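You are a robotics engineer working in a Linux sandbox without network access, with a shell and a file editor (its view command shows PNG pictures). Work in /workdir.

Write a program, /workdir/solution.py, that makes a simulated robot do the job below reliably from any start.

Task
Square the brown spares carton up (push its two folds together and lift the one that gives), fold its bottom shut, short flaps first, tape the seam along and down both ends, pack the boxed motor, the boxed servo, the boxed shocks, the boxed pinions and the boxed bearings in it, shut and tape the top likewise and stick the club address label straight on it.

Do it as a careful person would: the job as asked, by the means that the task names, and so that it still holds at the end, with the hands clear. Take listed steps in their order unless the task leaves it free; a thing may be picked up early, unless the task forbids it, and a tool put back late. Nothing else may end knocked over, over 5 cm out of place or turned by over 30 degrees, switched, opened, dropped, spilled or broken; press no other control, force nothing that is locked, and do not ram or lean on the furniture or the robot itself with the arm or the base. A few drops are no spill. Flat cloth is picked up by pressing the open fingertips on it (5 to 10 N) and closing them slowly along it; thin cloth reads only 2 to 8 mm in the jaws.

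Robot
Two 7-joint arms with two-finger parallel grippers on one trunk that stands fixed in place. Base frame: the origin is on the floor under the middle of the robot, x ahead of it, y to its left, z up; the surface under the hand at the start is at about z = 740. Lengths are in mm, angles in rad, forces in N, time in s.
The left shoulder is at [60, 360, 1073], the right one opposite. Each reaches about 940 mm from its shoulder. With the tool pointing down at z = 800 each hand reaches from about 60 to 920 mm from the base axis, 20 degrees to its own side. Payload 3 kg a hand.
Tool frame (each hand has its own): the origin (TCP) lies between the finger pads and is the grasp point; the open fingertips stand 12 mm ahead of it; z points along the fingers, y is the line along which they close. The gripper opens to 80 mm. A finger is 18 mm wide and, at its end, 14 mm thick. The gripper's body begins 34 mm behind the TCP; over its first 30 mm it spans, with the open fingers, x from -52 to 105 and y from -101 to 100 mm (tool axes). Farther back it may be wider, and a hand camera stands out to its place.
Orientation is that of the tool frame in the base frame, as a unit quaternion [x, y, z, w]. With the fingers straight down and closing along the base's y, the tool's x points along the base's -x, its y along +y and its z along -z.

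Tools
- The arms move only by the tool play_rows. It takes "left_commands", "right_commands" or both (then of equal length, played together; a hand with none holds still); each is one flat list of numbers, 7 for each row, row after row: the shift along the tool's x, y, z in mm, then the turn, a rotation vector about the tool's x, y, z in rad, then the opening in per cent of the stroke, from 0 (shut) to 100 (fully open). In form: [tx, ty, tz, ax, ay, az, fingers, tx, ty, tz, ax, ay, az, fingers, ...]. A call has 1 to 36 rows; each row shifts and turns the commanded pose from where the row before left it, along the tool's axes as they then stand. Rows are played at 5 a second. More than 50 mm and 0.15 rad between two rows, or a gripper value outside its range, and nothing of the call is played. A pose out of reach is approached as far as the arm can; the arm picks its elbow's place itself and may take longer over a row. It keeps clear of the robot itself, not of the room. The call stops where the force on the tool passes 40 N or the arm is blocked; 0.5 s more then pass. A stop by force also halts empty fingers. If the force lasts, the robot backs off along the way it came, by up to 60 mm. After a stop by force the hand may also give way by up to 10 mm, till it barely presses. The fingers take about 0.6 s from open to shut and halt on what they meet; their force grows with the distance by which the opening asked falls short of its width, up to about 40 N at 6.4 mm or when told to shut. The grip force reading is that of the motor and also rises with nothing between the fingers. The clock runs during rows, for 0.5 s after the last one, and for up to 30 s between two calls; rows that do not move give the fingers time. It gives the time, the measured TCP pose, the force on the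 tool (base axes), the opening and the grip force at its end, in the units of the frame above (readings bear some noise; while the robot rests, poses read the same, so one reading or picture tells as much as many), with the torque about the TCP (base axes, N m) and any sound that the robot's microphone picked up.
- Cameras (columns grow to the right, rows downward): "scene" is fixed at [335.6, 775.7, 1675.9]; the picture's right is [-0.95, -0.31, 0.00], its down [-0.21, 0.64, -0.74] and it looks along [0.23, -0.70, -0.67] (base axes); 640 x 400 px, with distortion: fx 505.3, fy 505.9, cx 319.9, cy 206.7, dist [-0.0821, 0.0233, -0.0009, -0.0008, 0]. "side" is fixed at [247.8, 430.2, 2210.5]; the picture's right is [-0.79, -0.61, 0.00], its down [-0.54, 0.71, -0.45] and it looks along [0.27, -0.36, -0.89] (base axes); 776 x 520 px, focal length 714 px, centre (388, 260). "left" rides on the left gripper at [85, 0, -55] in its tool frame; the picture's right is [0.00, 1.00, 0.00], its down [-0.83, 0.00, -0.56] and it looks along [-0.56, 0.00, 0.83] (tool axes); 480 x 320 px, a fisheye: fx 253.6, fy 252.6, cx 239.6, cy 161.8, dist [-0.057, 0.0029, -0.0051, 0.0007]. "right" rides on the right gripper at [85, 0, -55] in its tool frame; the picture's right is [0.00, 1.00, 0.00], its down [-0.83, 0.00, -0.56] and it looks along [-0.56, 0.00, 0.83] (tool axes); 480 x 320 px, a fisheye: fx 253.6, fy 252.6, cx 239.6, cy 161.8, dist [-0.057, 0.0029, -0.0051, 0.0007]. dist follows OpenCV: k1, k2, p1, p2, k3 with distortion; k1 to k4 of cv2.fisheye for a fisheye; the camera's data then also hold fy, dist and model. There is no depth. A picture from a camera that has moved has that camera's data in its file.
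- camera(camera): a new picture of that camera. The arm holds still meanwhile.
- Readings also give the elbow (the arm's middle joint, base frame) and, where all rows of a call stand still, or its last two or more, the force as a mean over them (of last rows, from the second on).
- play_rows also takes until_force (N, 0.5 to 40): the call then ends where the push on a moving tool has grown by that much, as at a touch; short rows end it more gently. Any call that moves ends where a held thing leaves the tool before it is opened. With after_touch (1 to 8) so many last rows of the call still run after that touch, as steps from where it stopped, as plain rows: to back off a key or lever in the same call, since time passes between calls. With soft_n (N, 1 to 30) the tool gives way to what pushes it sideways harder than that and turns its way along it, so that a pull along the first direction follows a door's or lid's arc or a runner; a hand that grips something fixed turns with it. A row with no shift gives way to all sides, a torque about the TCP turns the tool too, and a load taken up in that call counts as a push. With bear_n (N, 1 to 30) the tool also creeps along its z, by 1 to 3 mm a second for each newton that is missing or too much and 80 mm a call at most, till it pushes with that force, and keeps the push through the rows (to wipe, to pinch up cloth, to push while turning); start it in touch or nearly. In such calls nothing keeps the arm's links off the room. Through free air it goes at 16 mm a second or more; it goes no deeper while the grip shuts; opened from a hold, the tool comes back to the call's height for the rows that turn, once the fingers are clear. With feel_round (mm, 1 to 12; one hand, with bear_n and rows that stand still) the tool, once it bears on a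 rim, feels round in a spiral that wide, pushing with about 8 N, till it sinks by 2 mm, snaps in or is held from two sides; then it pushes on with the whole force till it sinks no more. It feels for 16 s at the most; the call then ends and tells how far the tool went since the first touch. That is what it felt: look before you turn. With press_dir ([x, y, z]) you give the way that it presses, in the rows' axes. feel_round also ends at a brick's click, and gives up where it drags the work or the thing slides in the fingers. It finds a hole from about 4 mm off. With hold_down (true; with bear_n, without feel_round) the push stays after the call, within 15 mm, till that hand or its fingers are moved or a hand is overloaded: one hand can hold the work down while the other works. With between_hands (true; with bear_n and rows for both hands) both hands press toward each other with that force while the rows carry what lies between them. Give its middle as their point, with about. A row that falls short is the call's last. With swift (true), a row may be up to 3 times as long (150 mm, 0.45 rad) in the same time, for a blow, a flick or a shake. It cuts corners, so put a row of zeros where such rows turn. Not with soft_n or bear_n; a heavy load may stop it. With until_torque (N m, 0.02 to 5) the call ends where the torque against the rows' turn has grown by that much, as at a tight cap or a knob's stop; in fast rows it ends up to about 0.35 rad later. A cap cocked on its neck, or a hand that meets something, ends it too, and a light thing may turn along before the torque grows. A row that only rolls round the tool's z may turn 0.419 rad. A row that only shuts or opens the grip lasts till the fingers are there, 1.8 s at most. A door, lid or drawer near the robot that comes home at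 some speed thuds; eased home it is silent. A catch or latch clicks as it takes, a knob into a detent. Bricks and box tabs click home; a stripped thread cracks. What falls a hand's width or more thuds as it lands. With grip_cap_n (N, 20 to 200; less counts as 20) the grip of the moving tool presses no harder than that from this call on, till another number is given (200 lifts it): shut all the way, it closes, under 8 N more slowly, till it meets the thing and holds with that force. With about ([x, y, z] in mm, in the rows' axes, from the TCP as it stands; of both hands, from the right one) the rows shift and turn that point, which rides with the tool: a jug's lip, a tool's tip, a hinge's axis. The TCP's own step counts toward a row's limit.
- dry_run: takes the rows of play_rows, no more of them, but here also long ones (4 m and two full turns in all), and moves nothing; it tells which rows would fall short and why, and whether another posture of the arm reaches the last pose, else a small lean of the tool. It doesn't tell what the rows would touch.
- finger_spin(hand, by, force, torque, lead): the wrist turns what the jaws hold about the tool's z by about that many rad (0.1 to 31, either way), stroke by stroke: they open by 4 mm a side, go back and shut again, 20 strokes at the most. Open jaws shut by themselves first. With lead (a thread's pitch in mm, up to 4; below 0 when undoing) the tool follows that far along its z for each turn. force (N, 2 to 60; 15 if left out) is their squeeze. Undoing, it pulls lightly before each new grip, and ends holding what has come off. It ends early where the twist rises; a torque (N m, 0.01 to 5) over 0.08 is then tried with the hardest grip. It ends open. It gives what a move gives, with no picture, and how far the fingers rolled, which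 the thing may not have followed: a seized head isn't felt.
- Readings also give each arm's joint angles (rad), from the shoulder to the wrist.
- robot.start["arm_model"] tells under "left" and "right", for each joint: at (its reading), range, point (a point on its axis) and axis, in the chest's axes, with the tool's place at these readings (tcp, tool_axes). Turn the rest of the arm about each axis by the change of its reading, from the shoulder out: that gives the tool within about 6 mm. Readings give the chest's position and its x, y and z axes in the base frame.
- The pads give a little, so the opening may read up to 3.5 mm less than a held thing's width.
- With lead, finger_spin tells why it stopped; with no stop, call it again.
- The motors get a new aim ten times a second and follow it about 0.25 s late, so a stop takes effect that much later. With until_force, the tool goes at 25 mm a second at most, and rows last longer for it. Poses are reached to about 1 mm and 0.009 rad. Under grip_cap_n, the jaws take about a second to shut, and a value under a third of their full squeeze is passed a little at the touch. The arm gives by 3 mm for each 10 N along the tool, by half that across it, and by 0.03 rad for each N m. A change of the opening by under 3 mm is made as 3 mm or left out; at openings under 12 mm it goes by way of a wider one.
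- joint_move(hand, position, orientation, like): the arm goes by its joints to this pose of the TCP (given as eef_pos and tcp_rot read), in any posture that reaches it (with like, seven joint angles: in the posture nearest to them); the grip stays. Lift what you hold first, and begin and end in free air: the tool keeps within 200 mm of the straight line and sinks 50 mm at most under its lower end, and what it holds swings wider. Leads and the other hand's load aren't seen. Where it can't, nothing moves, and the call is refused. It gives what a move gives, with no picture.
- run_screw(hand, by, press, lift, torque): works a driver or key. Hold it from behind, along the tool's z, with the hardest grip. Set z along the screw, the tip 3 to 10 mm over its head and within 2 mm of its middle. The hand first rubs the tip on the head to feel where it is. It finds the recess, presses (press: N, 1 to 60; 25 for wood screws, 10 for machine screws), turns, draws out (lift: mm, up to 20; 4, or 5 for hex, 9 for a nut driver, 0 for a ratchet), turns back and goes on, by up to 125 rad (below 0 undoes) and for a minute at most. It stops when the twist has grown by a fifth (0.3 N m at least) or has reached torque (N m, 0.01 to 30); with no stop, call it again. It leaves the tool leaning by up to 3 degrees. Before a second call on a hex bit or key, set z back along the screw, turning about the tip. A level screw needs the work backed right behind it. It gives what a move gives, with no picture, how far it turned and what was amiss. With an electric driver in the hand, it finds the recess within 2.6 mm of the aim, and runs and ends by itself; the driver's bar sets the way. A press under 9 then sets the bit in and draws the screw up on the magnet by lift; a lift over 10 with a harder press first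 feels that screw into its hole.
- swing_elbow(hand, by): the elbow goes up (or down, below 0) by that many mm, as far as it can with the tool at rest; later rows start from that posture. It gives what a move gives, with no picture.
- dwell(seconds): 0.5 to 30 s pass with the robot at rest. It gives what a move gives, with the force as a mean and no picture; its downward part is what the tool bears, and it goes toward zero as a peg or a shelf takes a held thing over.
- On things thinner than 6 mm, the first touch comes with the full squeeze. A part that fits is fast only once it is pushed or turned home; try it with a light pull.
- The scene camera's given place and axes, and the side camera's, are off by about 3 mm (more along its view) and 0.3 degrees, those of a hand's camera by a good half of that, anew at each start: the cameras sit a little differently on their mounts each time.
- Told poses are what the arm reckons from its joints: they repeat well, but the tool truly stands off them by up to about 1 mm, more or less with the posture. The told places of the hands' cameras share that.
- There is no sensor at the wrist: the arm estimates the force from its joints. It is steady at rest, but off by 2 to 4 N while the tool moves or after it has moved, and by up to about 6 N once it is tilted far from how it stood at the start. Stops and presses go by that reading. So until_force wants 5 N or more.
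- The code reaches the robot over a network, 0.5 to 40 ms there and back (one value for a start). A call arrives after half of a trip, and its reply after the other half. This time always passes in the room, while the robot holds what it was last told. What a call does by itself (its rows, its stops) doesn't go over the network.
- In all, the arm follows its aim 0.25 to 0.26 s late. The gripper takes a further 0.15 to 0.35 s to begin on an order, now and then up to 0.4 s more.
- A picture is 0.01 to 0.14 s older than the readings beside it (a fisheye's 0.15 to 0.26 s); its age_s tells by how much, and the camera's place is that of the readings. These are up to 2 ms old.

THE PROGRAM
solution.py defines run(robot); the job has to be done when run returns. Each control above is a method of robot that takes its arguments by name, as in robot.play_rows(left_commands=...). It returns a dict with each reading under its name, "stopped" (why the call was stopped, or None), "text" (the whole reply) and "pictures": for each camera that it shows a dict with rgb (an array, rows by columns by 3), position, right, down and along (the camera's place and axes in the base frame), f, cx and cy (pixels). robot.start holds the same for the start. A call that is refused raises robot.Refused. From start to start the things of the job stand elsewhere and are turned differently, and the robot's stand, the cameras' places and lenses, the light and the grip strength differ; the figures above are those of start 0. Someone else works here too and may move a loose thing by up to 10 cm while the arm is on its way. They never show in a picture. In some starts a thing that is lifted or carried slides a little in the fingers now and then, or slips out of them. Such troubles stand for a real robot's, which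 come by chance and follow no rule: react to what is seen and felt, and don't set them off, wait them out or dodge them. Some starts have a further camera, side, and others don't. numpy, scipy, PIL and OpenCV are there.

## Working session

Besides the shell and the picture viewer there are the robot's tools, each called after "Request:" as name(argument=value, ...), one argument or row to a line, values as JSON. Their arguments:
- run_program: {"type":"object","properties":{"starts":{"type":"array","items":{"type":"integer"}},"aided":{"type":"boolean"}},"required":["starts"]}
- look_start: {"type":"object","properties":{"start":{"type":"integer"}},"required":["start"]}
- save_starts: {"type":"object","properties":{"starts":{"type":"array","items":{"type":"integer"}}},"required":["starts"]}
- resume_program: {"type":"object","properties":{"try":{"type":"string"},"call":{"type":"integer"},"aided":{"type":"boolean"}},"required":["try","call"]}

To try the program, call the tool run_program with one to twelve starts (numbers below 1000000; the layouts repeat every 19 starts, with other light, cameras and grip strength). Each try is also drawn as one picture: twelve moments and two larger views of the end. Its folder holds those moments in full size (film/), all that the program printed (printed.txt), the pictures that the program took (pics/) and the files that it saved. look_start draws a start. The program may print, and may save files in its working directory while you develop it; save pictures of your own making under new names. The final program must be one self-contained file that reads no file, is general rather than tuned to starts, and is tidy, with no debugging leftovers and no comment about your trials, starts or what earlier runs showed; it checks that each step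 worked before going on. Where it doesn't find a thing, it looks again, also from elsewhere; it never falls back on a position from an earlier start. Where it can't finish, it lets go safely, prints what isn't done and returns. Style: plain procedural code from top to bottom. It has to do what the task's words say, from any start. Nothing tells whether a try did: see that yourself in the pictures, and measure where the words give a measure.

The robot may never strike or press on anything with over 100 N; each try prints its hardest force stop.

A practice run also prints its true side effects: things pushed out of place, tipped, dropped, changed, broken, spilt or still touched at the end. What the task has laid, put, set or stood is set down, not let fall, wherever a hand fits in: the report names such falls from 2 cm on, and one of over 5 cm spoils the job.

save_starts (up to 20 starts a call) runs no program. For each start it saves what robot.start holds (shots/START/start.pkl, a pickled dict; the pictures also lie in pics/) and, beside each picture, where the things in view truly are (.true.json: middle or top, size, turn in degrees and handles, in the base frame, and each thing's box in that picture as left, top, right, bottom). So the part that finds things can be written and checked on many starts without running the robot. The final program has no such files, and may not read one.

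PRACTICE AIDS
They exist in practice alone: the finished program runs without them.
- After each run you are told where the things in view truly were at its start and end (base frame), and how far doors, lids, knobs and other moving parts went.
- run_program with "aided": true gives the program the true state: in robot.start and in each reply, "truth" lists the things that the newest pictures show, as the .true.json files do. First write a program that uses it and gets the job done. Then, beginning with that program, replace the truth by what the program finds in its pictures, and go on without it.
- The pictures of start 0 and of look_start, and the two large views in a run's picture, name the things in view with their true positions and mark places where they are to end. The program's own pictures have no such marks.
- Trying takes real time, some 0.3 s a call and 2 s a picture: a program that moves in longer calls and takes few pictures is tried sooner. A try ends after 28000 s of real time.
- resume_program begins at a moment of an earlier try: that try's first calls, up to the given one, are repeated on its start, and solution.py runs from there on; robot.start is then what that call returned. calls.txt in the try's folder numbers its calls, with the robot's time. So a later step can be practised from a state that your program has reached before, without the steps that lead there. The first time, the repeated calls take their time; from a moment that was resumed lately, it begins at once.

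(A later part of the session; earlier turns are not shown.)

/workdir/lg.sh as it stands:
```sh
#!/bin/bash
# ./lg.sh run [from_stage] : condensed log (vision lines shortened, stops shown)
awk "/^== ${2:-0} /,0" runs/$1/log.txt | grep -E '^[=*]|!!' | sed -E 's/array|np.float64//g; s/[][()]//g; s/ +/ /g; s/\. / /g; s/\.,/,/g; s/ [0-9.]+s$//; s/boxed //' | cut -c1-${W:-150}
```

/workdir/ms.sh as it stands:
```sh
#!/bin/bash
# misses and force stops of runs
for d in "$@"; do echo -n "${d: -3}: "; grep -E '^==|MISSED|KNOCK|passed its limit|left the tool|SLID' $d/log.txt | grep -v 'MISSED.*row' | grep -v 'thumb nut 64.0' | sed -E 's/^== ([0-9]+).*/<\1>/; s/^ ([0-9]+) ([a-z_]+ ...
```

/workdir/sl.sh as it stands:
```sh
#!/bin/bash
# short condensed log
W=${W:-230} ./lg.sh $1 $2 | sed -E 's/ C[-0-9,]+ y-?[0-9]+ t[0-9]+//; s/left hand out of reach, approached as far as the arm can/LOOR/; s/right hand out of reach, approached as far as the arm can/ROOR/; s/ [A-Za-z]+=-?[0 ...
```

Request:
run_program(
  starts=[191,192,193,194,195,196,197,203,205,206,207,208],
)

```text
start 191: the program ran to its end; ended at 1158 s after 565 calls; force stops 0; side effects: boxed servo was let fall 4 cm into its place; picture: runs/099_start191/film.png
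truly, at the start (base frame, mm): brown spares carton middle [635.0, -105.0, 742.0], turned -107.0 degrees; boxed motor middle [542.0, 87.0, 760.0], turned 178.0 degrees; brown spares carton inside top [593.0, -92.0, 813.0], turned -107.0 degrees; boxed servo middle [447.0, -71.0, 753.0], turned 19.0 degrees; boxed shocks middle [624.0, 132.0, 751.0], turned -9.0 degrees; boxed pinions middle [626.0, 51.0, 750.0], turned -87.0 degrees; boxed bearings middle [703.0, 95.0, 752.0], turned 158.0 degrees; club address label middle [821.0, 106.0, 815.0], turned -69.0 degrees; brown spares carton back wall middle [594.0, -238.0, 751.0], turned to 178.0 degrees (shut 90.0, open 0.0); brown spares carton right wall middle [585.0, -267.0, 744.0], turned to 2.0 degrees (shut 90.0, open 0.0); rear right buggy wheel middle [707.0, 365.0, 802.0], turned to -0.0 degrees (shut 0.0, open 360.0); brown spares carton back bottom flap middle [511.0, -213.0, 751.0], turned to 0.0 degrees (shut 90.0, open 0.0); silver buggy motor middle [712.0, 271.0, 758.0], turned 0.0 degrees; red finned motor clamp middle [732.0, 207.0, 757.0], turned -90.0 degrees; brown spares carton back top flap middle [676.0, -264.0, 751.0], turned to 0.0 degrees (shut 90.0, open 0.0); rear left buggy wheel middle [533.0, 365.0, 802.0], turned to -0.0 degrees (shut 0.0, open 360.0)
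truly, at the end (base frame, mm): brown spares carton middle [556.0, -193.0, 792.0], turned 177.0 degrees; boxed motor middle [558.0, -158.0, 765.0], turned -93.0 degrees; brown spares carton inside top [560.0, -121.0, 748.0], turned 177.0 degrees; boxed servo middle [560.0, -104.0, 756.0], turned 86.0 degrees; boxed shocks middle [559.0, -105.0, 780.0], turned 88.0 degrees; boxed pinions middle [559.0, -160.0, 795.0], turned -3.0 degrees; boxed bearings middle [559.0, -105.0, 803.0], turned 178.0 degrees; club address label middle [556.0, -90.0, 845.0], turned -92.0 degrees; rear left buggy wheel middle [533.0, 365.0, 802.0], turned to 3.8 degrees (shut 0.0, open 360.0); brown spares carton back top flap middle [558.0, -85.0, 843.0], turned to 90.2 degrees (shut 90.0, open 0.0); long stick pack middle [578.0, 269.0, 752.0], turned 0.0 degrees; brown spares carton front top flap middle [558.0, -157.0, 843.0], turned to 90.3 degrees (shut 90.0, open 0.0); blue battery strap middle [598.0, 205.0, 747.0], turned 0.0 degrees; yellow capped oil middle [586.0, -582.0, 791.0], turned -90.0 degrees; brown spares carton back wall middle [560.0, -49.0, 792.0], turned to 91.4 degrees (shut 90.0, open 0.0); brown spares carton right top flap middle [492.0, -117.0, 839.0], turned to 89.9 degrees (shut 90.0, open 0.0)
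truly, parts that move: brown spares carton back wall turns from 90 (shut) to 0 (open) degrees: 178 at the start, 46.2 to 178 on the way, 91.4 at the end; brown spares carton right wall turns from 90 (shut) to 0 (open) degrees: 2 at the start, 2 to 133.8 on the way, 88.6 at the end; rear right buggy wheel turns from 0 (shut) to 360 (open) degrees: -0 at the start, -0 to -0 on the way, -0 at the end; brown spares carton back bottom flap turns from 90 (shut) to 0 (open) degrees: 0 at the start, -93 to 90.3 on the way, 90 at the end; brown spares carton back top flap turns from 90 (shut) to 0 (open) degrees: 0 at the start, -119.9 to 90.4 on the way, 90.2 at the end; rear left buggy wheel turns from 0 (shut) to 360 (open) degrees: -0 at the start, -0 to 5.7 on the way, 3.8 at the end; brown spares carton left wall turns from 90 (shut) to 0 (open) degrees: 2 at the start, 2 to 133.8 on the way, 88.6 at the end; brown spares carton left top flap turns from 90 (shut) to 0 (open) degrees: 0 at the start, -84.4 to 150.2 on the way, 90.5 at the end

start 192: the program ran to its end; ended at 1151 s after 596 calls; force stops 0; side effects: boxed motor was let fall 2 cm into its place; boxed servo was let fall 4 cm into its place; boxed shocks was let fall 2 cm into its place; picture: runs/099_start192/film.png
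truly, at the start (base frame, mm): brown spares carton middle [655.0, -77.0, 742.0], turned -65.0 degrees; boxed motor middle [528.0, 184.0, 760.0], turned -124.0 degrees; brown spares carton inside top [614.0, -96.0, 813.0], turned -65.0 degrees; boxed servo middle [663.0, 194.0, 753.0], turned -178.0 degrees; boxed shocks middle [735.0, 174.0, 751.0], turned 165.0 degrees; boxed pinions middle [642.0, 82.0, 750.0], turned -119.0 degrees; boxed bearings middle [776.0, 84.0, 752.0], turned -52.0 degrees; club address label middle [853.0, 205.0, 815.0], turned -99.0 degrees; brown spares carton back bottom flap middle [635.0, -240.0, 751.0], turned to 0.0 degrees (shut 90.0, open 0.0); brown spares carton front bottom flap middle [576.0, -113.0, 742.0], turned to 0.0 degrees (shut 90.0, open 0.0); brown spares carton left bottom flap middle [567.0, -84.0, 748.0], turned to 0.0 degrees (shut 90.0, open 0.0); brown spares carton back wall middle [713.0, -204.0, 751.0], turned to 178.0 degrees (shut 90.0, open 0.0); brown spares carton right wall middle [726.0, -232.0, 744.0], turned to 2.0 degrees (shut 90.0, open 0.0); blue battery strap middle [648.0, 255.0, 747.0], turned 0.0 degrees; long stick pack middle [628.0, 319.0, 752.0], turned 0.0 degrees; rear left buggy wheel middle [583.0, 415.0, 802.0], turned to -0.0 degrees (shut 0.0, open 360.0)
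truly, at the end (base frame, mm): brown spares carton middle [558.0, -148.0, 792.0], turned 177.0 degrees; boxed motor middle [559.0, -111.0, 767.0], turned 86.0 degrees; brown spares carton inside top [562.0, -76.0, 748.0], turned 177.0 degrees; boxed servo middle [563.0, -60.0, 756.0], turned -91.0 degrees; boxed shocks middle [561.0, -63.0, 780.0], turned 88.0 degrees; boxed pinions middle [558.0, -115.0, 797.0], turned 178.0 degrees; boxed bearings middle [561.0, -59.0, 803.0], turned 177.0 degrees; club address label middle [563.0, -51.0, 845.0], turned -93.0 degrees; brown spares carton front top flap middle [560.0, -112.0, 843.0], turned to 90.2 degrees (shut 90.0, open 0.0); brown spares carton back top flap middle [560.0, -40.0, 843.0], turned to 90.2 degrees (shut 90.0, open 0.0); rear left buggy wheel middle [583.0, 415.0, 802.0], turned to -0.0 degrees (shut 0.0, open 360.0); brown spares carton back wall middle [562.0, -4.0, 792.0], turned to 91.5 degrees (shut 90.0, open 0.0); brown spares carton right top flap middle [494.0, -72.0, 839.0], turned to 89.9 degrees (shut 90.0, open 0.0); long stick pack middle [628.0, 319.0, 752.0], turned 0.0 degrees; yellow capped oil middle [636.0, -532.0, 791.0], turned -90.0 degrees; blue battery strap middle [648.0, 255.0, 747.0], turned 0.0 degrees
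truly, parts that move: brown spares carton back bottom flap turns from 90 (shut) to 0 (open) degrees: 0 at the start, -91.8 to 90.3 on the way, 90 at the end; brown spares carton front bottom flap turns from 90 (shut) to 0 (open) degrees: 0 at the start, -94.8 to 90.3 on the way, 90 at the end; brown spares carton left bottom flap turns from 90 (shut) to 0 (open) degrees: 0 at the start, 0 to 141.3 on the way, 89.7 at the end; brown spares carton back wall turns from 90 (shut) to 0 (open) degrees: 178 at the start, 46.1 to 178 on the way, 91.5 at the end; brown spares carton right wall turns from 90 (shut) to 0 (open) degrees: 2 at the start, 2 to 133.9 on the way, 88.5 at the end; rear left buggy wheel turns from 0 (shut) to 360 (open) degrees: -0 at the start, -0 to -0 on the way, -0 at the end; brown spares carton left wall turns from 90 (shut) to 0 (open) degrees: 2 at the start, 2 to 133.9 on the way, 88.5 at the end; brown spares carton left top flap turns from 90 (shut) to 0 (open) degrees: 0 at the start, -83.6 to 147.9 on the way, 89.9 at the end

start 193: the simulator could not run this start; take another

start 194: the program ran to its end; ended at 1100 s after 553 calls; force stops 0; side effects: boxed motor was let fall 2 cm into its place; boxed servo was let fall 3 cm into its place; picture: runs/099_start194/film.png
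truly, at the start (base frame, mm): brown spares carton middle [534.0, -210.0, 742.0], turned -148.0 degrees; boxed motor middle [716.0, 96.0, 760.0], turned -164.0 degrees; brown spares carton inside top [510.0, -172.0, 813.0], turned -148.0 degrees; boxed servo middle [504.0, 136.0, 753.0], turned 171.0 degrees; boxed shocks middle [737.0, -131.0, 751.0], turned 163.0 degrees; boxed pinions middle [615.0, -50.0, 750.0], turned 137.0 degrees; boxed bearings middle [468.0, -43.0, 752.0], turned 70.0 degrees; club address label middle [824.0, 111.0, 815.0], turned -72.0 degrees; red finned motor clamp middle [732.0, 207.0, 757.0], turned -90.0 degrees; brown spares carton back top flap middle [462.0, -357.0, 751.0], turned to 0.0 degrees (shut 90.0, open 0.0); blue battery strap middle [598.0, 205.0, 747.0], turned 0.0 degrees; brown spares carton back wall middle [416.0, -285.0, 751.0], turned to 178.0 degrees (shut 90.0, open 0.0); silver buggy motor middle [712.0, 271.0, 758.0], turned 0.0 degrees; long stick pack middle [578.0, 269.0, 752.0], turned 0.0 degrees; brown spares carton back bottom flap middle [370.0, -212.0, 751.0], turned to 0.0 degrees (shut 90.0, open 0.0); rear right buggy wheel middle [707.0, 365.0, 802.0], turned to -0.0 degrees (shut 0.0, open 360.0)
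truly, at the end (base frame, mm): brown spares carton middle [559.0, -193.0, 792.0], turned 179.0 degrees; boxed motor middle [559.0, -157.0, 765.0], turned 89.0 degrees; brown spares carton inside top [560.0, -122.0, 748.0], turned 179.0 degrees; boxed servo middle [561.0, -105.0, 756.0], turned -91.0 degrees; boxed shocks middle [562.0, -104.0, 780.0], turned 89.0 degrees; boxed pinions middle [559.0, -156.0, 795.0], turned 178.0 degrees; boxed bearings middle [562.0, -106.0, 803.0], turned 0.0 degrees; club address label middle [564.0, -93.0, 845.0], turned -91.0 degrees; rear left buggy wheel middle [533.0, 365.0, 802.0], turned to -0.0 degrees (shut 0.0, open 360.0); brown spares carton back top flap middle [561.0, -85.0, 843.0], turned to 90.3 degrees (shut 90.0, open 0.0); long stick pack middle [578.0, 269.0, 752.0], turned 0.0 degrees; yellow capped oil middle [586.0, -582.0, 791.0], turned -90.0 degrees; blue battery strap middle [598.0, 205.0, 747.0], turned 0.0 degrees; brown spares carton front top flap middle [559.0, -158.0, 843.0], turned to 90.3 degrees (shut 90.0, open 0.0); brown spares carton back wall middle [562.0, -50.0, 792.0], turned to 90.2 degrees (shut 90.0, open 0.0); brown spares carton right top flap middle [494.0, -120.0, 839.0], turned to 90.0 degrees (shut 90.0, open 0.0)
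truly, parts that move: brown spares carton back top flap turns from 90 (shut) to 0 (open) degrees: 0 at the start, -123.4 to 90.4 on the way, 90.3 at the end; brown spares carton back wall turns from 90 (shut) to 0 (open) degrees: 178 at the start, 45 to 178 on the way, 90.2 at the end; brown spares carton back bottom flap turns from 90 (shut) to 0 (open) degrees: 0 at the start, -94.1 to 90.4 on the way, 90 at the end; rear right buggy wheel turns from 0 (shut) to 360 (open) degrees: -0 at the start, -0 to -0 on the way, -0 at the end; rear left buggy wheel turns from 0 (shut) to 360 (open) degrees: -0 at the start, -0 to -0 on the way, -0 at the end; brown spares carton left wall turns from 90 (shut) to 0 (open) degrees: 2 at the start, 2 to 135 on the way, 89.8 at the end; brown spares carton left bottom flap turns from 90 (shut) to 0 (open) degrees: 0 at the start, 0 to 144.8 on the way, 89.7 at the end; brown spares carton left top flap turns from 90 (shut) to 0 (open) degrees: 0 at the start, -84.9 to 148.1 on the way, 90 at the end

start 195: the simulator could not run this start; take another

start 196: the simulator could not run this start; take another

start 197: the program ran to its end; ended at 1456 s after 752 calls; force stops 0; side effects: shock oil yellow tipped; shock oil red tipped; shock oil red was pushed out of place; shock oil yellow was pushed out of place; boxed motor was let fall 2 cm into its place; boxed bearings was let fall 2 cm into its place; picture: runs/099_start197/film.png
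truly, at the start (base frame, mm): brown spares carton middle [607.0, -143.0, 742.0], turned -76.0 degrees; boxed motor middle [498.0, 145.0, 760.0], turned -74.0 degrees; brown spares carton inside top [563.0, -153.0, 813.0], turned -76.0 degrees; boxed servo middle [676.0, 45.0, 753.0], turned 9.0 degrees; boxed shocks middle [709.0, 120.0, 751.0], turned -93.0 degrees; boxed pinions middle [523.0, 13.0, 750.0], turned -152.0 degrees; boxed bearings middle [799.0, -31.0, 752.0], turned 171.0 degrees; club address label middle [816.0, 144.0, 815.0], turned -94.0 degrees; brown spares carton back bottom flap middle [557.0, -299.0, 751.0], turned to 0.0 degrees (shut 90.0, open 0.0); brown spares carton right bottom flap middle [568.0, -327.0, 744.0], turned to -0.0 degrees (shut 90.0, open 0.0); brown spares carton back wall middle [640.0, -278.0, 751.0], turned to 178.0 degrees (shut 90.0, open 0.0); red finned motor clamp middle [732.0, 207.0, 757.0], turned -90.0 degrees; red tape gun middle [674.0, -448.0, 769.0], turned 10.0 degrees; brown spares carton front bottom flap middle [523.0, -163.0, 742.0], turned to 0.0 degrees (shut 90.0, open 0.0); blue battery strap middle [598.0, 205.0, 747.0], turned 0.0 degrees; silver buggy motor middle [712.0, 271.0, 758.0], turned 0.0 degrees
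truly, at the end (base frame, mm): brown spares carton middle [556.0, -189.0, 792.0], turned -180.0 degrees; boxed motor middle [557.0, -156.0, 765.0], turned -89.0 degrees; brown spares carton inside top [556.0, -117.0, 748.0], turned -180.0 degrees; boxed servo middle [555.0, -102.0, 756.0], turned -89.0 degrees; boxed shocks middle [555.0, -101.0, 780.0], turned -89.0 degrees; boxed pinions middle [556.0, -154.0, 795.0], turned 180.0 degrees; boxed bearings middle [555.0, -98.0, 803.0], turned -179.0 degrees; club address label middle [554.0, -91.0, 845.0], turned -90.0 degrees; rear left buggy wheel middle [533.0, 365.0, 802.0], turned to -0.0 degrees (shut 0.0, open 360.0); brown spares carton back top flap middle [554.0, -81.0, 843.0], turned to 90.3 degrees (shut 90.0, open 0.0); long stick pack middle [578.0, 269.0, 752.0], turned 0.0 degrees; blue battery strap middle [598.0, 205.0, 747.0], turned 0.0 degrees; brown spares carton front top flap middle [556.0, -153.0, 843.0], turned to 90.2 degrees (shut 90.0, open 0.0); brown spares carton back wall middle [554.0, -45.0, 792.0], turned to 90.7 degrees (shut 90.0, open 0.0); brown spares carton right top flap middle [489.0, -117.0, 839.0], turned to 89.9 degrees (shut 90.0, open 0.0); red tape gun middle [682.0, -454.0, 769.0], turned 11.0 degrees
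truly, parts that move: brown spares carton back bottom flap turns from 90 (shut) to 0 (open) degrees: 0 at the start, -92.4 to 90.3 on the way, 90 at the end; brown spares carton right bottom flap turns from 90 (shut) to 0 (open) degrees: -0 at the start, -0 to 145.8 on the way, 89.7 at the end; brown spares carton back wall turns from 90 (shut) to 0 (open) degrees: 178 at the start, 45.5 to 178 on the way, 90.7 at the end; brown spares carton front bottom flap turns from 90 (shut) to 0 (open) degrees: 0 at the start, -94.6 to 90.3 on the way, 90 at the end; rear right buggy wheel turns from 0 (shut) to 360 (open) degrees: -0 at the start, -0 to -0 on the way, -0 at the end; rear left buggy wheel turns from 0 (shut) to 360 (open) degrees: -0 at the start, -0 to -0 on the way, -0 at the end; brown spares carton left wall turns from 90 (shut) to 0 (open) degrees: 2 at the start, 2 to 98.4 on the way, 89.3 at the end; brown spares carton left top flap turns from 90 (shut) to 0 (open) degrees: 0 at the start, -84.6 to 148.8 on the way, 89.9 at the end

start 203: the program ran to its end; ended at 1259 s after 618 calls; force stops 0; side effects: boxed motor was let fall 3 cm into its place; boxed servo was let fall 3 cm into its place; boxed shocks was let fall 2 cm into its place; picture: runs/099_start203/film.png
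truly, at the start (base frame, mm): brown spares carton middle [617.0, 10.0, 742.0], turned -54.0 degrees; boxed motor middle [679.0, 224.0, 760.0], turned 166.0 degrees; brown spares carton inside top [581.0, -16.0, 813.0], turned -54.0 degrees; boxed servo middle [783.0, 115.0, 753.0], turned -28.0 degrees; boxed shocks middle [833.0, 206.0, 751.0], turned -139.0 degrees; boxed pinions middle [832.0, 33.0, 750.0], turned 174.0 degrees; boxed bearings middle [507.0, 161.0, 752.0], turned -79.0 degrees; club address label middle [931.0, 213.0, 815.0], turned -77.0 degrees; brown spares carton back bottom flap middle [629.0, -154.0, 751.0], turned to 0.0 degrees (shut 90.0, open 0.0); brown spares carton right bottom flap middle [650.0, -176.0, 744.0], turned to -0.0 degrees (shut 90.0, open 0.0); rear left buggy wheel middle [633.0, 465.0, 802.0], turned to -0.0 degrees (shut 0.0, open 360.0); blue battery strap middle [698.0, 305.0, 747.0], turned 0.0 degrees; long stick pack middle [678.0, 369.0, 752.0], turned 0.0 degrees; brown spares carton back wall middle [699.0, -104.0, 751.0], turned to 178.0 degrees (shut 90.0, open 0.0); red tape gun middle [726.0, -307.0, 769.0], turned 7.0 degrees; brown spares carton right wall middle [717.0, -128.0, 744.0], turned to 2.0 degrees (shut 90.0, open 0.0)
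truly, at the end (base frame, mm): brown spares carton middle [556.0, -144.0, 792.0], turned -180.0 degrees; boxed motor middle [555.0, -108.0, 765.0], turned -90.0 degrees; brown spares carton inside top [556.0, -72.0, 748.0], turned -180.0 degrees; boxed servo middle [553.0, -51.0, 756.0], turned -89.0 degrees; boxed shocks middle [553.0, -55.0, 780.0], turned -90.0 degrees; boxed pinions middle [556.0, -110.0, 795.0], turned -180.0 degrees; boxed bearings middle [553.0, -53.0, 803.0], turned 180.0 degrees; club address label middle [558.0, -46.0, 845.0], turned -90.0 degrees; brown spares carton front top flap middle [556.0, -108.0, 843.0], turned to 90.2 degrees (shut 90.0, open 0.0); orange towel middle [457.0, -509.0, 760.0], its own corners [[472.0, -516.0, 743.0], [547.0, -444.0, 743.0], [494.0, -435.0, 775.0], [480.0, -663.0, 759.0]], 29% lying open; brown spares carton back top flap middle [554.0, -36.0, 843.0], turned to 90.3 degrees (shut 90.0, open 0.0); brown spares carton back wall middle [554.0, 0.0, 792.0], turned to 90.8 degrees (shut 90.0, open 0.0); brown spares carton right top flap middle [489.0, -72.0, 839.0], turned to 90.0 degrees (shut 90.0, open 0.0); yellow capped oil middle [686.0, -482.0, 791.0], turned -90.0 degrees; rear left buggy wheel middle [633.0, 465.0, 802.0], turned to -0.0 degrees (shut 0.0, open 360.0); brown spares carton left top flap middle [621.0, -72.0, 839.0], turned to 90.0 degrees (shut 90.0, open 0.0)
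truly, parts that move: brown spares carton back bottom flap turns from 90 (shut) to 0 (open) degrees: 0 at the start, -92.7 to 90.3 on the way, 90 at the end; brown spares carton right bottom flap turns from 90 (shut) to 0 (open) degrees: -0 at the start, -0 to 143.3 on the way, 89.7 at the end; rear left buggy wheel turns from 0 (shut) to 360 (open) degrees: -0 at the start, -0 to -0 on the way, -0 at the end; brown spares carton back wall turns from 90 (shut) to 0 (open) degrees: 178 at the start, 47.3 to 178 on the way, 90.8 at the end; brown spares carton right wall turns from 90 (shut) to 0 (open) degrees: 2 at the start, 2 to 132.7 on the way, 89.2 at the end; brown spares carton back top flap turns from 90 (shut) to 0 (open) degrees: 0 at the start, -118.9 to 90.4 on the way, 90.3 at the end; brown spares carton front bottom flap turns from 90 (shut) to 0 (open) degrees: 0 at the start, -92.8 to 90.4 on the way, 90 at the end; brown spares carton left bottom flap turns from 90 (shut) to 0 (open) degrees: 0 at the start, 0 to 143.8 on the way, 89.7 at the end

start 205: the program ran to its end; ended at 1219 s after 629 calls; force stops 2, the hardest at 43 N; side effects: boxed servo was let fall 4 cm into its place; picture: runs/099_start205/film.png
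truly, at the start (base frame, mm): boxed motor middle [652.0, 113.0, 760.0], turned -123.0 degrees; brown spares carton inside top [514.0, 4.0, 813.0], turned 163.0 degrees; boxed servo middle [551.0, 191.0, 753.0], turned -69.0 degrees; boxed shocks middle [409.0, 191.0, 751.0], turned 15.0 degrees; boxed pinions middle [674.0, -18.0, 750.0], turned 155.0 degrees; boxed bearings middle [706.0, -174.0, 752.0], turned 137.0 degrees; club address label middle [802.0, 149.0, 815.0], turned -92.0 degrees; rear left buggy wheel middle [533.0, 415.0, 802.0], turned to -0.0 degrees (shut 0.0, open 360.0); brown spares carton left top flap middle [506.0, -126.0, 748.0], turned to 0.0 degrees (shut 90.0, open 0.0); brown spares carton front top flap middle [476.0, -121.0, 742.0], turned to 0.0 degrees (shut 90.0, open 0.0); long stick pack middle [578.0, 319.0, 752.0], turned 0.0 degrees; brown spares carton left wall middle [530.0, -47.0, 748.0], turned to 2.0 degrees (shut 90.0, open 0.0); blue battery strap middle [598.0, 255.0, 747.0], turned 0.0 degrees; brown spares carton back top flap middle [342.0, -80.0, 751.0], turned to 0.0 degrees (shut 90.0, open 0.0); brown spares carton back bottom flap middle [393.0, 85.0, 751.0], turned to 0.0 degrees (shut 90.0, open 0.0); brown spares carton back wall middle [367.0, 3.0, 751.0], turned to 178.0 degrees (shut 90.0, open 0.0)
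truly, at the end (base frame, mm): brown spares carton middle [550.0, -138.0, 792.0], turned 176.0 degrees; boxed motor middle [551.0, -102.0, 765.0], turned -94.0 degrees; brown spares carton inside top [555.0, -67.0, 748.0], turned 176.0 degrees; boxed servo middle [552.0, -47.0, 756.0], turned -94.0 degrees; boxed shocks middle [553.0, -50.0, 780.0], turned 86.0 degrees; boxed pinions middle [551.0, -104.0, 795.0], turned 177.0 degrees; boxed bearings middle [553.0, -50.0, 803.0], turned -3.0 degrees; club address label middle [557.0, -38.0, 845.0], turned -94.0 degrees; rear left buggy wheel middle [533.0, 415.0, 802.0], turned to -0.0 degrees (shut 0.0, open 360.0); brown spares carton back top flap middle [552.0, -30.0, 843.0], turned to 90.3 degrees (shut 90.0, open 0.0); long stick pack middle [578.0, 319.0, 752.0], turned 0.0 degrees; blue battery strap middle [598.0, 255.0, 747.0], turned 0.0 degrees; brown spares carton front top flap middle [552.0, -103.0, 843.0], turned to 90.2 degrees (shut 90.0, open 0.0); yellow capped oil middle [586.0, -532.0, 791.0], turned -90.0 degrees; brown spares carton back wall middle [554.0, 5.0, 792.0], turned to 92.0 degrees (shut 90.0, open 0.0); brown spares carton right top flap middle [486.0, -61.0, 839.0], turned to 90.0 degrees (shut 90.0, open 0.0)
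truly, parts that move: rear left buggy wheel turns from 0 (shut) to 360 (open) degrees: -0 at the start, -0 to -0 on the way, -0 at the end; brown spares carton left top flap turns from 90 (shut) to 0 (open) degrees: 0 at the start, -84.5 to 146.3 on the way, 90 at the end; brown spares carton front top flap turns from 90 (shut) to 0 (open) degrees: 0 at the start, -119.6 to 90.3 on the way, 90.2 at the end; brown spares carton left wall turns from 90 (shut) to 0 (open) degrees: 2 at the start, 2 to 134.1 on the way, 88 at the end; brown spares carton back top flap turns from 90 (shut) to 0 (open) degrees: 0 at the start, -123.1 to 90.4 on the way, 90.3 at the end; brown spares carton back bottom flap turns from 90 (shut) to 0 (open) degrees: 0 at the start, -94.2 to 90.4 on the way, 90 at the end; brown spares carton back wall turns from 90 (shut) to 0 (open) degrees: 178 at the start, 45.9 to 178 on the way, 92 at the end; brown spares carton left bottom flap turns from 90 (shut) to 0 (open) degrees: 0 at the start, 0 to 146.2 on the way, 89.7 at the end

start 206: the program ran to its end; ended at 1093 s after 560 calls; force stops 0; side effects: none; picture: runs/099_start206/film.png
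truly, at the start (base frame, mm): brown spares carton middle [601.0, -69.0, 742.0], turned -77.0 degrees; boxed motor middle [566.0, 165.0, 760.0], turned -83.0 degrees; brown spares carton inside top [557.0, -79.0, 813.0], turned -77.0 degrees; boxed servo middle [479.0, 73.0, 753.0], turned 162.0 degrees; boxed shocks middle [441.0, 202.0, 751.0], turned -61.0 degrees; boxed pinions middle [582.0, 81.0, 750.0], turned -78.0 degrees; boxed bearings middle [648.0, 80.0, 752.0], turned 15.0 degrees; club address label middle [807.0, 199.0, 815.0], turned -101.0 degrees; blue battery strap middle [598.0, 255.0, 747.0], turned 0.0 degrees; long stick pack middle [578.0, 319.0, 752.0], turned 0.0 degrees; brown spares carton back bottom flap middle [547.0, -224.0, 751.0], turned to 0.0 degrees (shut 90.0, open 0.0); rear left buggy wheel middle [533.0, 415.0, 802.0], turned to -0.0 degrees (shut 0.0, open 360.0); brown spares carton back wall middle [631.0, -206.0, 751.0], turned to 178.0 degrees (shut 90.0, open 0.0); red tape gun middle [668.0, -383.0, 769.0], turned 10.0 degrees; brown spares carton back top flap middle [716.0, -187.0, 751.0], turned to 0.0 degrees (shut 90.0, open 0.0); silver buggy motor middle [712.0, 321.0, 758.0], turned 0.0 degrees
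truly, at the end (base frame, mm): brown spares carton middle [555.0, -144.0, 792.0], turned 177.0 degrees; boxed motor middle [555.0, -109.0, 765.0], turned -93.0 degrees; brown spares carton inside top [559.0, -72.0, 748.0], turned 177.0 degrees; boxed servo middle [560.0, -53.0, 756.0], turned 87.0 degrees; boxed shocks middle [561.0, -58.0, 780.0], turned -94.0 degrees; boxed pinions middle [554.0, -110.0, 795.0], turned 177.0 degrees; boxed bearings middle [559.0, -62.0, 803.0], turned -4.0 degrees; club address label middle [561.0, -44.0, 845.0], turned -93.0 degrees; rear left buggy wheel middle [533.0, 415.0, 802.0], turned to -0.0 degrees (shut 0.0, open 360.0); brown spares carton front top flap middle [557.0, -108.0, 843.0], turned to 90.2 degrees (shut 90.0, open 0.0); long stick pack middle [578.0, 319.0, 752.0], turned 0.0 degrees; brown spares carton back top flap middle [557.0, -36.0, 843.0], turned to 90.3 degrees (shut 90.0, open 0.0); blue battery strap middle [598.0, 255.0, 747.0], turned 0.0 degrees; yellow capped oil middle [586.0, -532.0, 791.0], turned -90.0 degrees; brown spares carton back wall middle [559.0, 0.0, 792.0], turned to 91.7 degrees (shut 90.0, open 0.0); brown spares carton right top flap middle [491.0, -67.0, 839.0], turned to 90.0 degrees (shut 90.0, open 0.0)
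truly, parts that move: brown spares carton back bottom flap turns from 90 (shut) to 0 (open) degrees: 0 at the start, -92.8 to 90.4 on the way, 90 at the end; rear left buggy wheel turns from 0 (shut) to 360 (open) degrees: -0 at the start, -0 to -0 on the way, -0 at the end; brown spares carton back wall turns from 90 (shut) to 0 (open) degrees: 178 at the start, 45.7 to 178 on the way, 91.7 at the end; brown spares carton back top flap turns from 90 (shut) to 0 (open) degrees: 0 at the start, -120.2 to 90.4 on the way, 90.3 at the end; rear right buggy wheel turns from 0 (shut) to 360 (open) degrees: -0 at the start, -0 to -0 on the way, -0 at the end; brown spares carton left wall turns from 90 (shut) to 0 (open) degrees: 2 at the start, 2 to 123.1 on the way, 88.3 at the end; brown spares carton left top flap turns from 90 (shut) to 0 (open) degrees: 0 at the start, -83.9 to 147.2 on the way, 90 at the end; brown spares carton front top flap turns from 90 (shut) to 0 (open) degrees: 0 at the start, -121.9 to 90.3 on the way, 90.2 at the end

start 207: the simulator could not run this start; take another

start 208: the program ran to its end; ended at 1146 s after 575 calls; force stops 0; side effects: boxed motor was let fall 2 cm into its place; boxed servo was let fall 2 cm into its place; picture: runs/099_start208/film.png
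truly, at the start (base frame, mm): boxed motor middle [468.0, 130.0, 760.0], turned 0.0 degrees; brown spares carton inside top [603.0, -24.0, 813.0], turned -163.0 degrees; boxed servo middle [573.0, 121.0, 753.0], turned -104.0 degrees; boxed shocks middle [772.0, 61.0, 751.0], turned -119.0 degrees; boxed pinions middle [649.0, 137.0, 750.0], turned 96.0 degrees; boxed bearings middle [832.0, -40.0, 752.0], turned 56.0 degrees; club address label middle [871.0, 142.0, 815.0], turned -91.0 degrees; brown spares carton back top flap middle [507.0, -189.0, 751.0], turned to 0.0 degrees (shut 90.0, open 0.0); brown spares carton back wall middle [482.0, -106.0, 751.0], turned to 178.0 degrees (shut 90.0, open 0.0); brown spares carton front top flap middle [641.0, -149.0, 742.0], turned to 0.0 degrees (shut 90.0, open 0.0); rear left buggy wheel middle [583.0, 415.0, 802.0], turned to -0.0 degrees (shut 0.0, open 360.0); long stick pack middle [628.0, 319.0, 752.0], turned 0.0 degrees; blue battery strap middle [648.0, 255.0, 747.0], turned 0.0 degrees; brown spares carton left top flap middle [668.0, -137.0, 748.0], turned to 0.0 degrees (shut 90.0, open 0.0); brown spares carton back bottom flap middle [457.0, -24.0, 751.0], turned to 0.0 degrees (shut 90.0, open 0.0); brown spares carton right bottom flap middle [429.0, -36.0, 744.0], turned to -0.0 degrees (shut 90.0, open 0.0)
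truly, at the end (base frame, mm): brown spares carton middle [561.0, -142.0, 792.0], turned 180.0 degrees; boxed motor middle [561.0, -110.0, 765.0], turned 90.0 degrees; brown spares carton inside top [562.0, -70.0, 748.0], turned 180.0 degrees; boxed servo middle [561.0, -52.0, 756.0], turned 90.0 degrees; boxed shocks middle [561.0, -55.0, 780.0], turned 91.0 degrees; boxed pinions middle [561.0, -108.0, 795.0], turned -180.0 degrees; boxed bearings middle [562.0, -54.0, 803.0], turned 1.0 degrees; club address label middle [566.0, -44.0, 845.0], turned -90.0 degrees; rear left buggy wheel middle [583.0, 415.0, 802.0], turned to -0.0 degrees (shut 0.0, open 360.0); brown spares carton back top flap middle [561.0, -34.0, 843.0], turned to 90.3 degrees (shut 90.0, open 0.0); brown spares carton front top flap middle [562.0, -106.0, 843.0], turned to 90.2 degrees (shut 90.0, open 0.0); brown spares carton back wall middle [561.0, 2.0, 792.0], turned to 90.6 degrees (shut 90.0, open 0.0); long stick pack middle [628.0, 319.0, 752.0], turned 0.0 degrees; brown spares carton right top flap middle [495.0, -69.0, 839.0], turned to 90.0 degrees (shut 90.0, open 0.0); blue battery strap middle [648.0, 255.0, 747.0], turned 0.0 degrees; yellow capped oil middle [636.0, -532.0, 791.0], turned -90.0 degrees
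truly, parts that move: brown spares carton back top flap turns from 90 (shut) to 0 (open) degrees: 0 at the start, -119 to 90.4 on the way, 90.3 at the end; brown spares carton back wall turns from 90 (shut) to 0 (open) degrees: 178 at the start, 46.9 to 178 on the way, 90.6 at the end; brown spares carton front top flap turns from 90 (shut) to 0 (open) degrees: 0 at the start, -125.7 to 90.4 on the way, 90.2 at the end; rear left buggy wheel turns from 0 (shut) to 360 (open) degrees: -0 at the start, -0 to -0 on the way, -0 at the end; brown spares carton left top flap turns from 90 (shut) to 0 (open) degrees: 0 at the start, -84.4 to 147.9 on the way, 90 at the end; brown spares carton back bottom flap turns from 90 (shut) to 0 (open) degrees: 0 at the start, -92.6 to 90.3 on the way, 90 at the end; brown spares carton right bottom flap turns from 90 (shut) to 0 (open) degrees: -0 at the start, -0 to 143.3 on the way, 89.7 at the end; brown spares carton left wall turns from 90 (shut) to 0 (open) degrees: 2 at the start, 2 to 133.1 on the way, 89.4 at the end
```

```bash
cd /workdir; ls -d runs/099_*; ./ms.sh runs/099_* 2>&1 | cut -c1-250; cat gl.sh; ./gl.sh 099_start197 6 | cut -c1-150 | head -70
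```

```text
runs/099_start191
runs/099_start192
runs/099_start193
runs/099_start194
runs/099_start195
runs/099_start196
runs/099_start197
runs/099_start203
runs/099_start205
runs/099_start206
runs/099_start207
runs/099_start208
191: <12> 
192: <1> park EMPTY; park MOVED; 85@put:3 slip; park MOVED; <9> 379@pick:9 slip; <12> 
193: <11> 
194: <12> 
195: <9> pack_box UNDER; pack_box MOVED; 414@pick:8 slip; <10> 
196: <1> 36@put:2 slip; park MOVED; <6> 219@take_gun:11 slip; * SLID 85 <9> 437@pick:9 slip; 
197: <9> pack_box REPARK; 356@pick:9 slip; 376@put:2 slip; pack_box MOVED; pack_box EMPTY; pack_box MOVED; 500@pick:8 slip; pack_box REPARK; pack_box REPARK; <11> * SLID 75 <12> 
203: <1> park EMPTY; park MOVED; 39@put:2 slip; park MOVED; <12> 
205: <6> 263@put_gun:8 FORCE; 275@put_gun:8 FORCE; <9> 435@put:2 slip; pack_box MOVED; <12> 
206: <12> 
207: <2> 115@square_up:21 FORCE; <6> * SLID 70 use_gun the tape gun has slid in the fingers; * SLID 70 * SLID 70 <9> 
208: <12> 
#!/bin/bash
# gun log: run stage
awk "/^== $2 /,/^== $(($2+1)) /" runs/$1/log.txt | grep '^\* red\|^\* hover\|!! [sh]\|SLID\|MISSED.*finger' | grep -v 'drag:3.*asked' | sed -E 's/\[\] err None//; s/ err None//; s/ L[^ ]* w[^ ]*//; s/the force on the tool//; s/\(right hand\)//; s/; the commanded.*//; s/\(the readings.*//; s/changed by as much as was asked/touch/; s/red tape //' | cut -c1-110
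* gun [ 672. -450.] 10 0.88 [1]
* gun [ 672. -453.] 10 0.88 [1]
```

View /workdir/runs/099_start197/film.png

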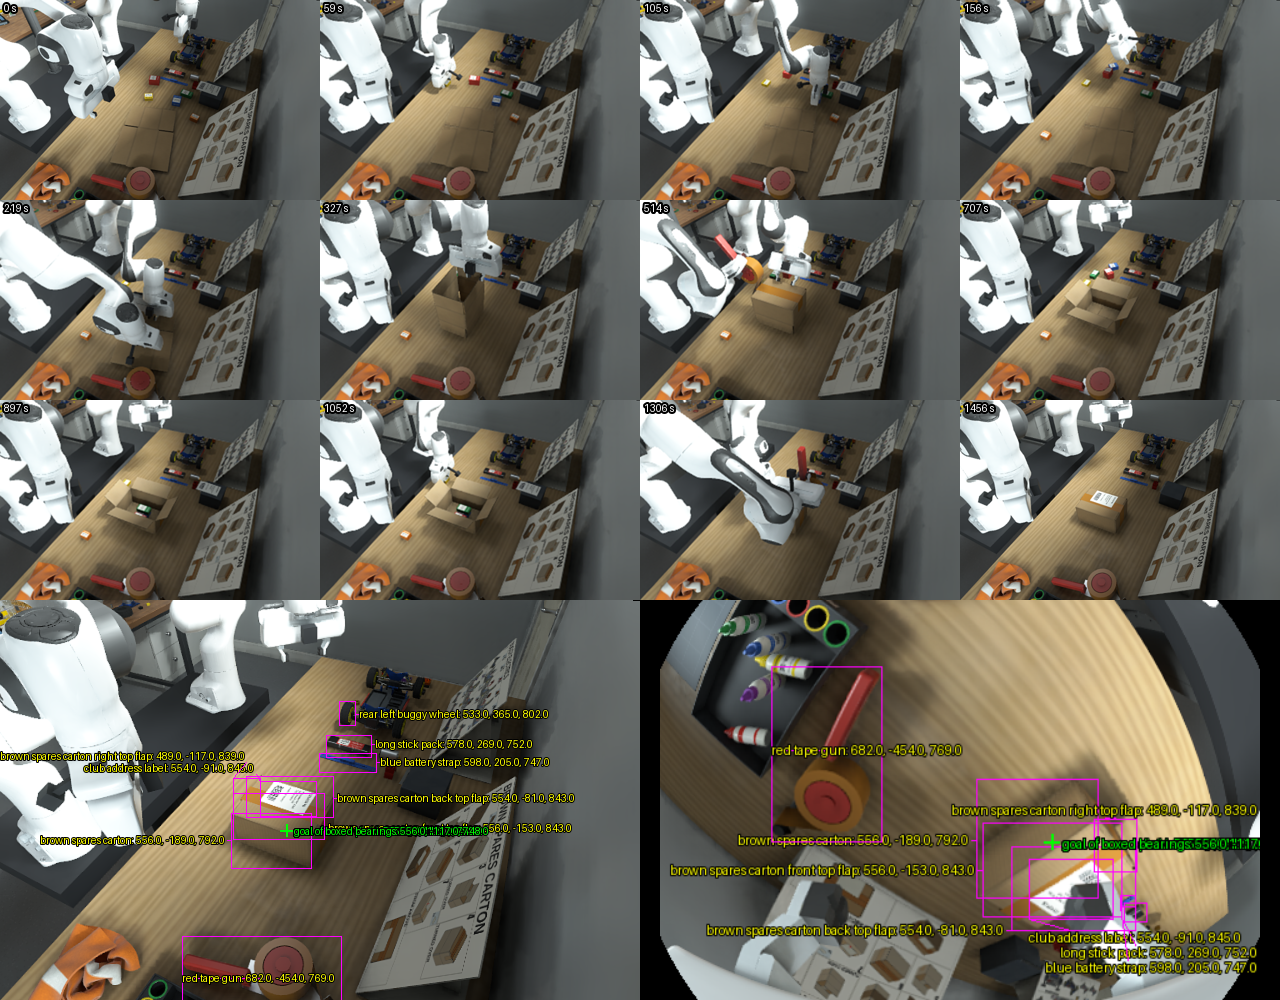

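```bash
cd /workdir && ls runs | tail -15 && ./sl.sh 099_start197 11 | tail -80
```

```text
097_start200
097_start220
098_start182
099_start191
099_start192
099_start193
099_start194
099_start195
099_start196
099_start197
099_start203
099_start205
099_start206
099_start207
099_start208
== 11 tape the top call 637 13:19:01
* red tape gun 673 -453 10 0.88 1 err None
* SLID 75
* carton 556 -115 843 0.0 32.68 843, 90, 88, -2 err None
* tape share 0.99, 1.0
* red tape gun 681 -455 11 0.89 1 err None
== 12 stick the label on call 717 13:22:54
* club address label 814 148 -4 0.76 err None
* carton 555 -115 843 0.5 23.66 843, 90, 88, 0 err None
* tape share 0.43, 0.39
```

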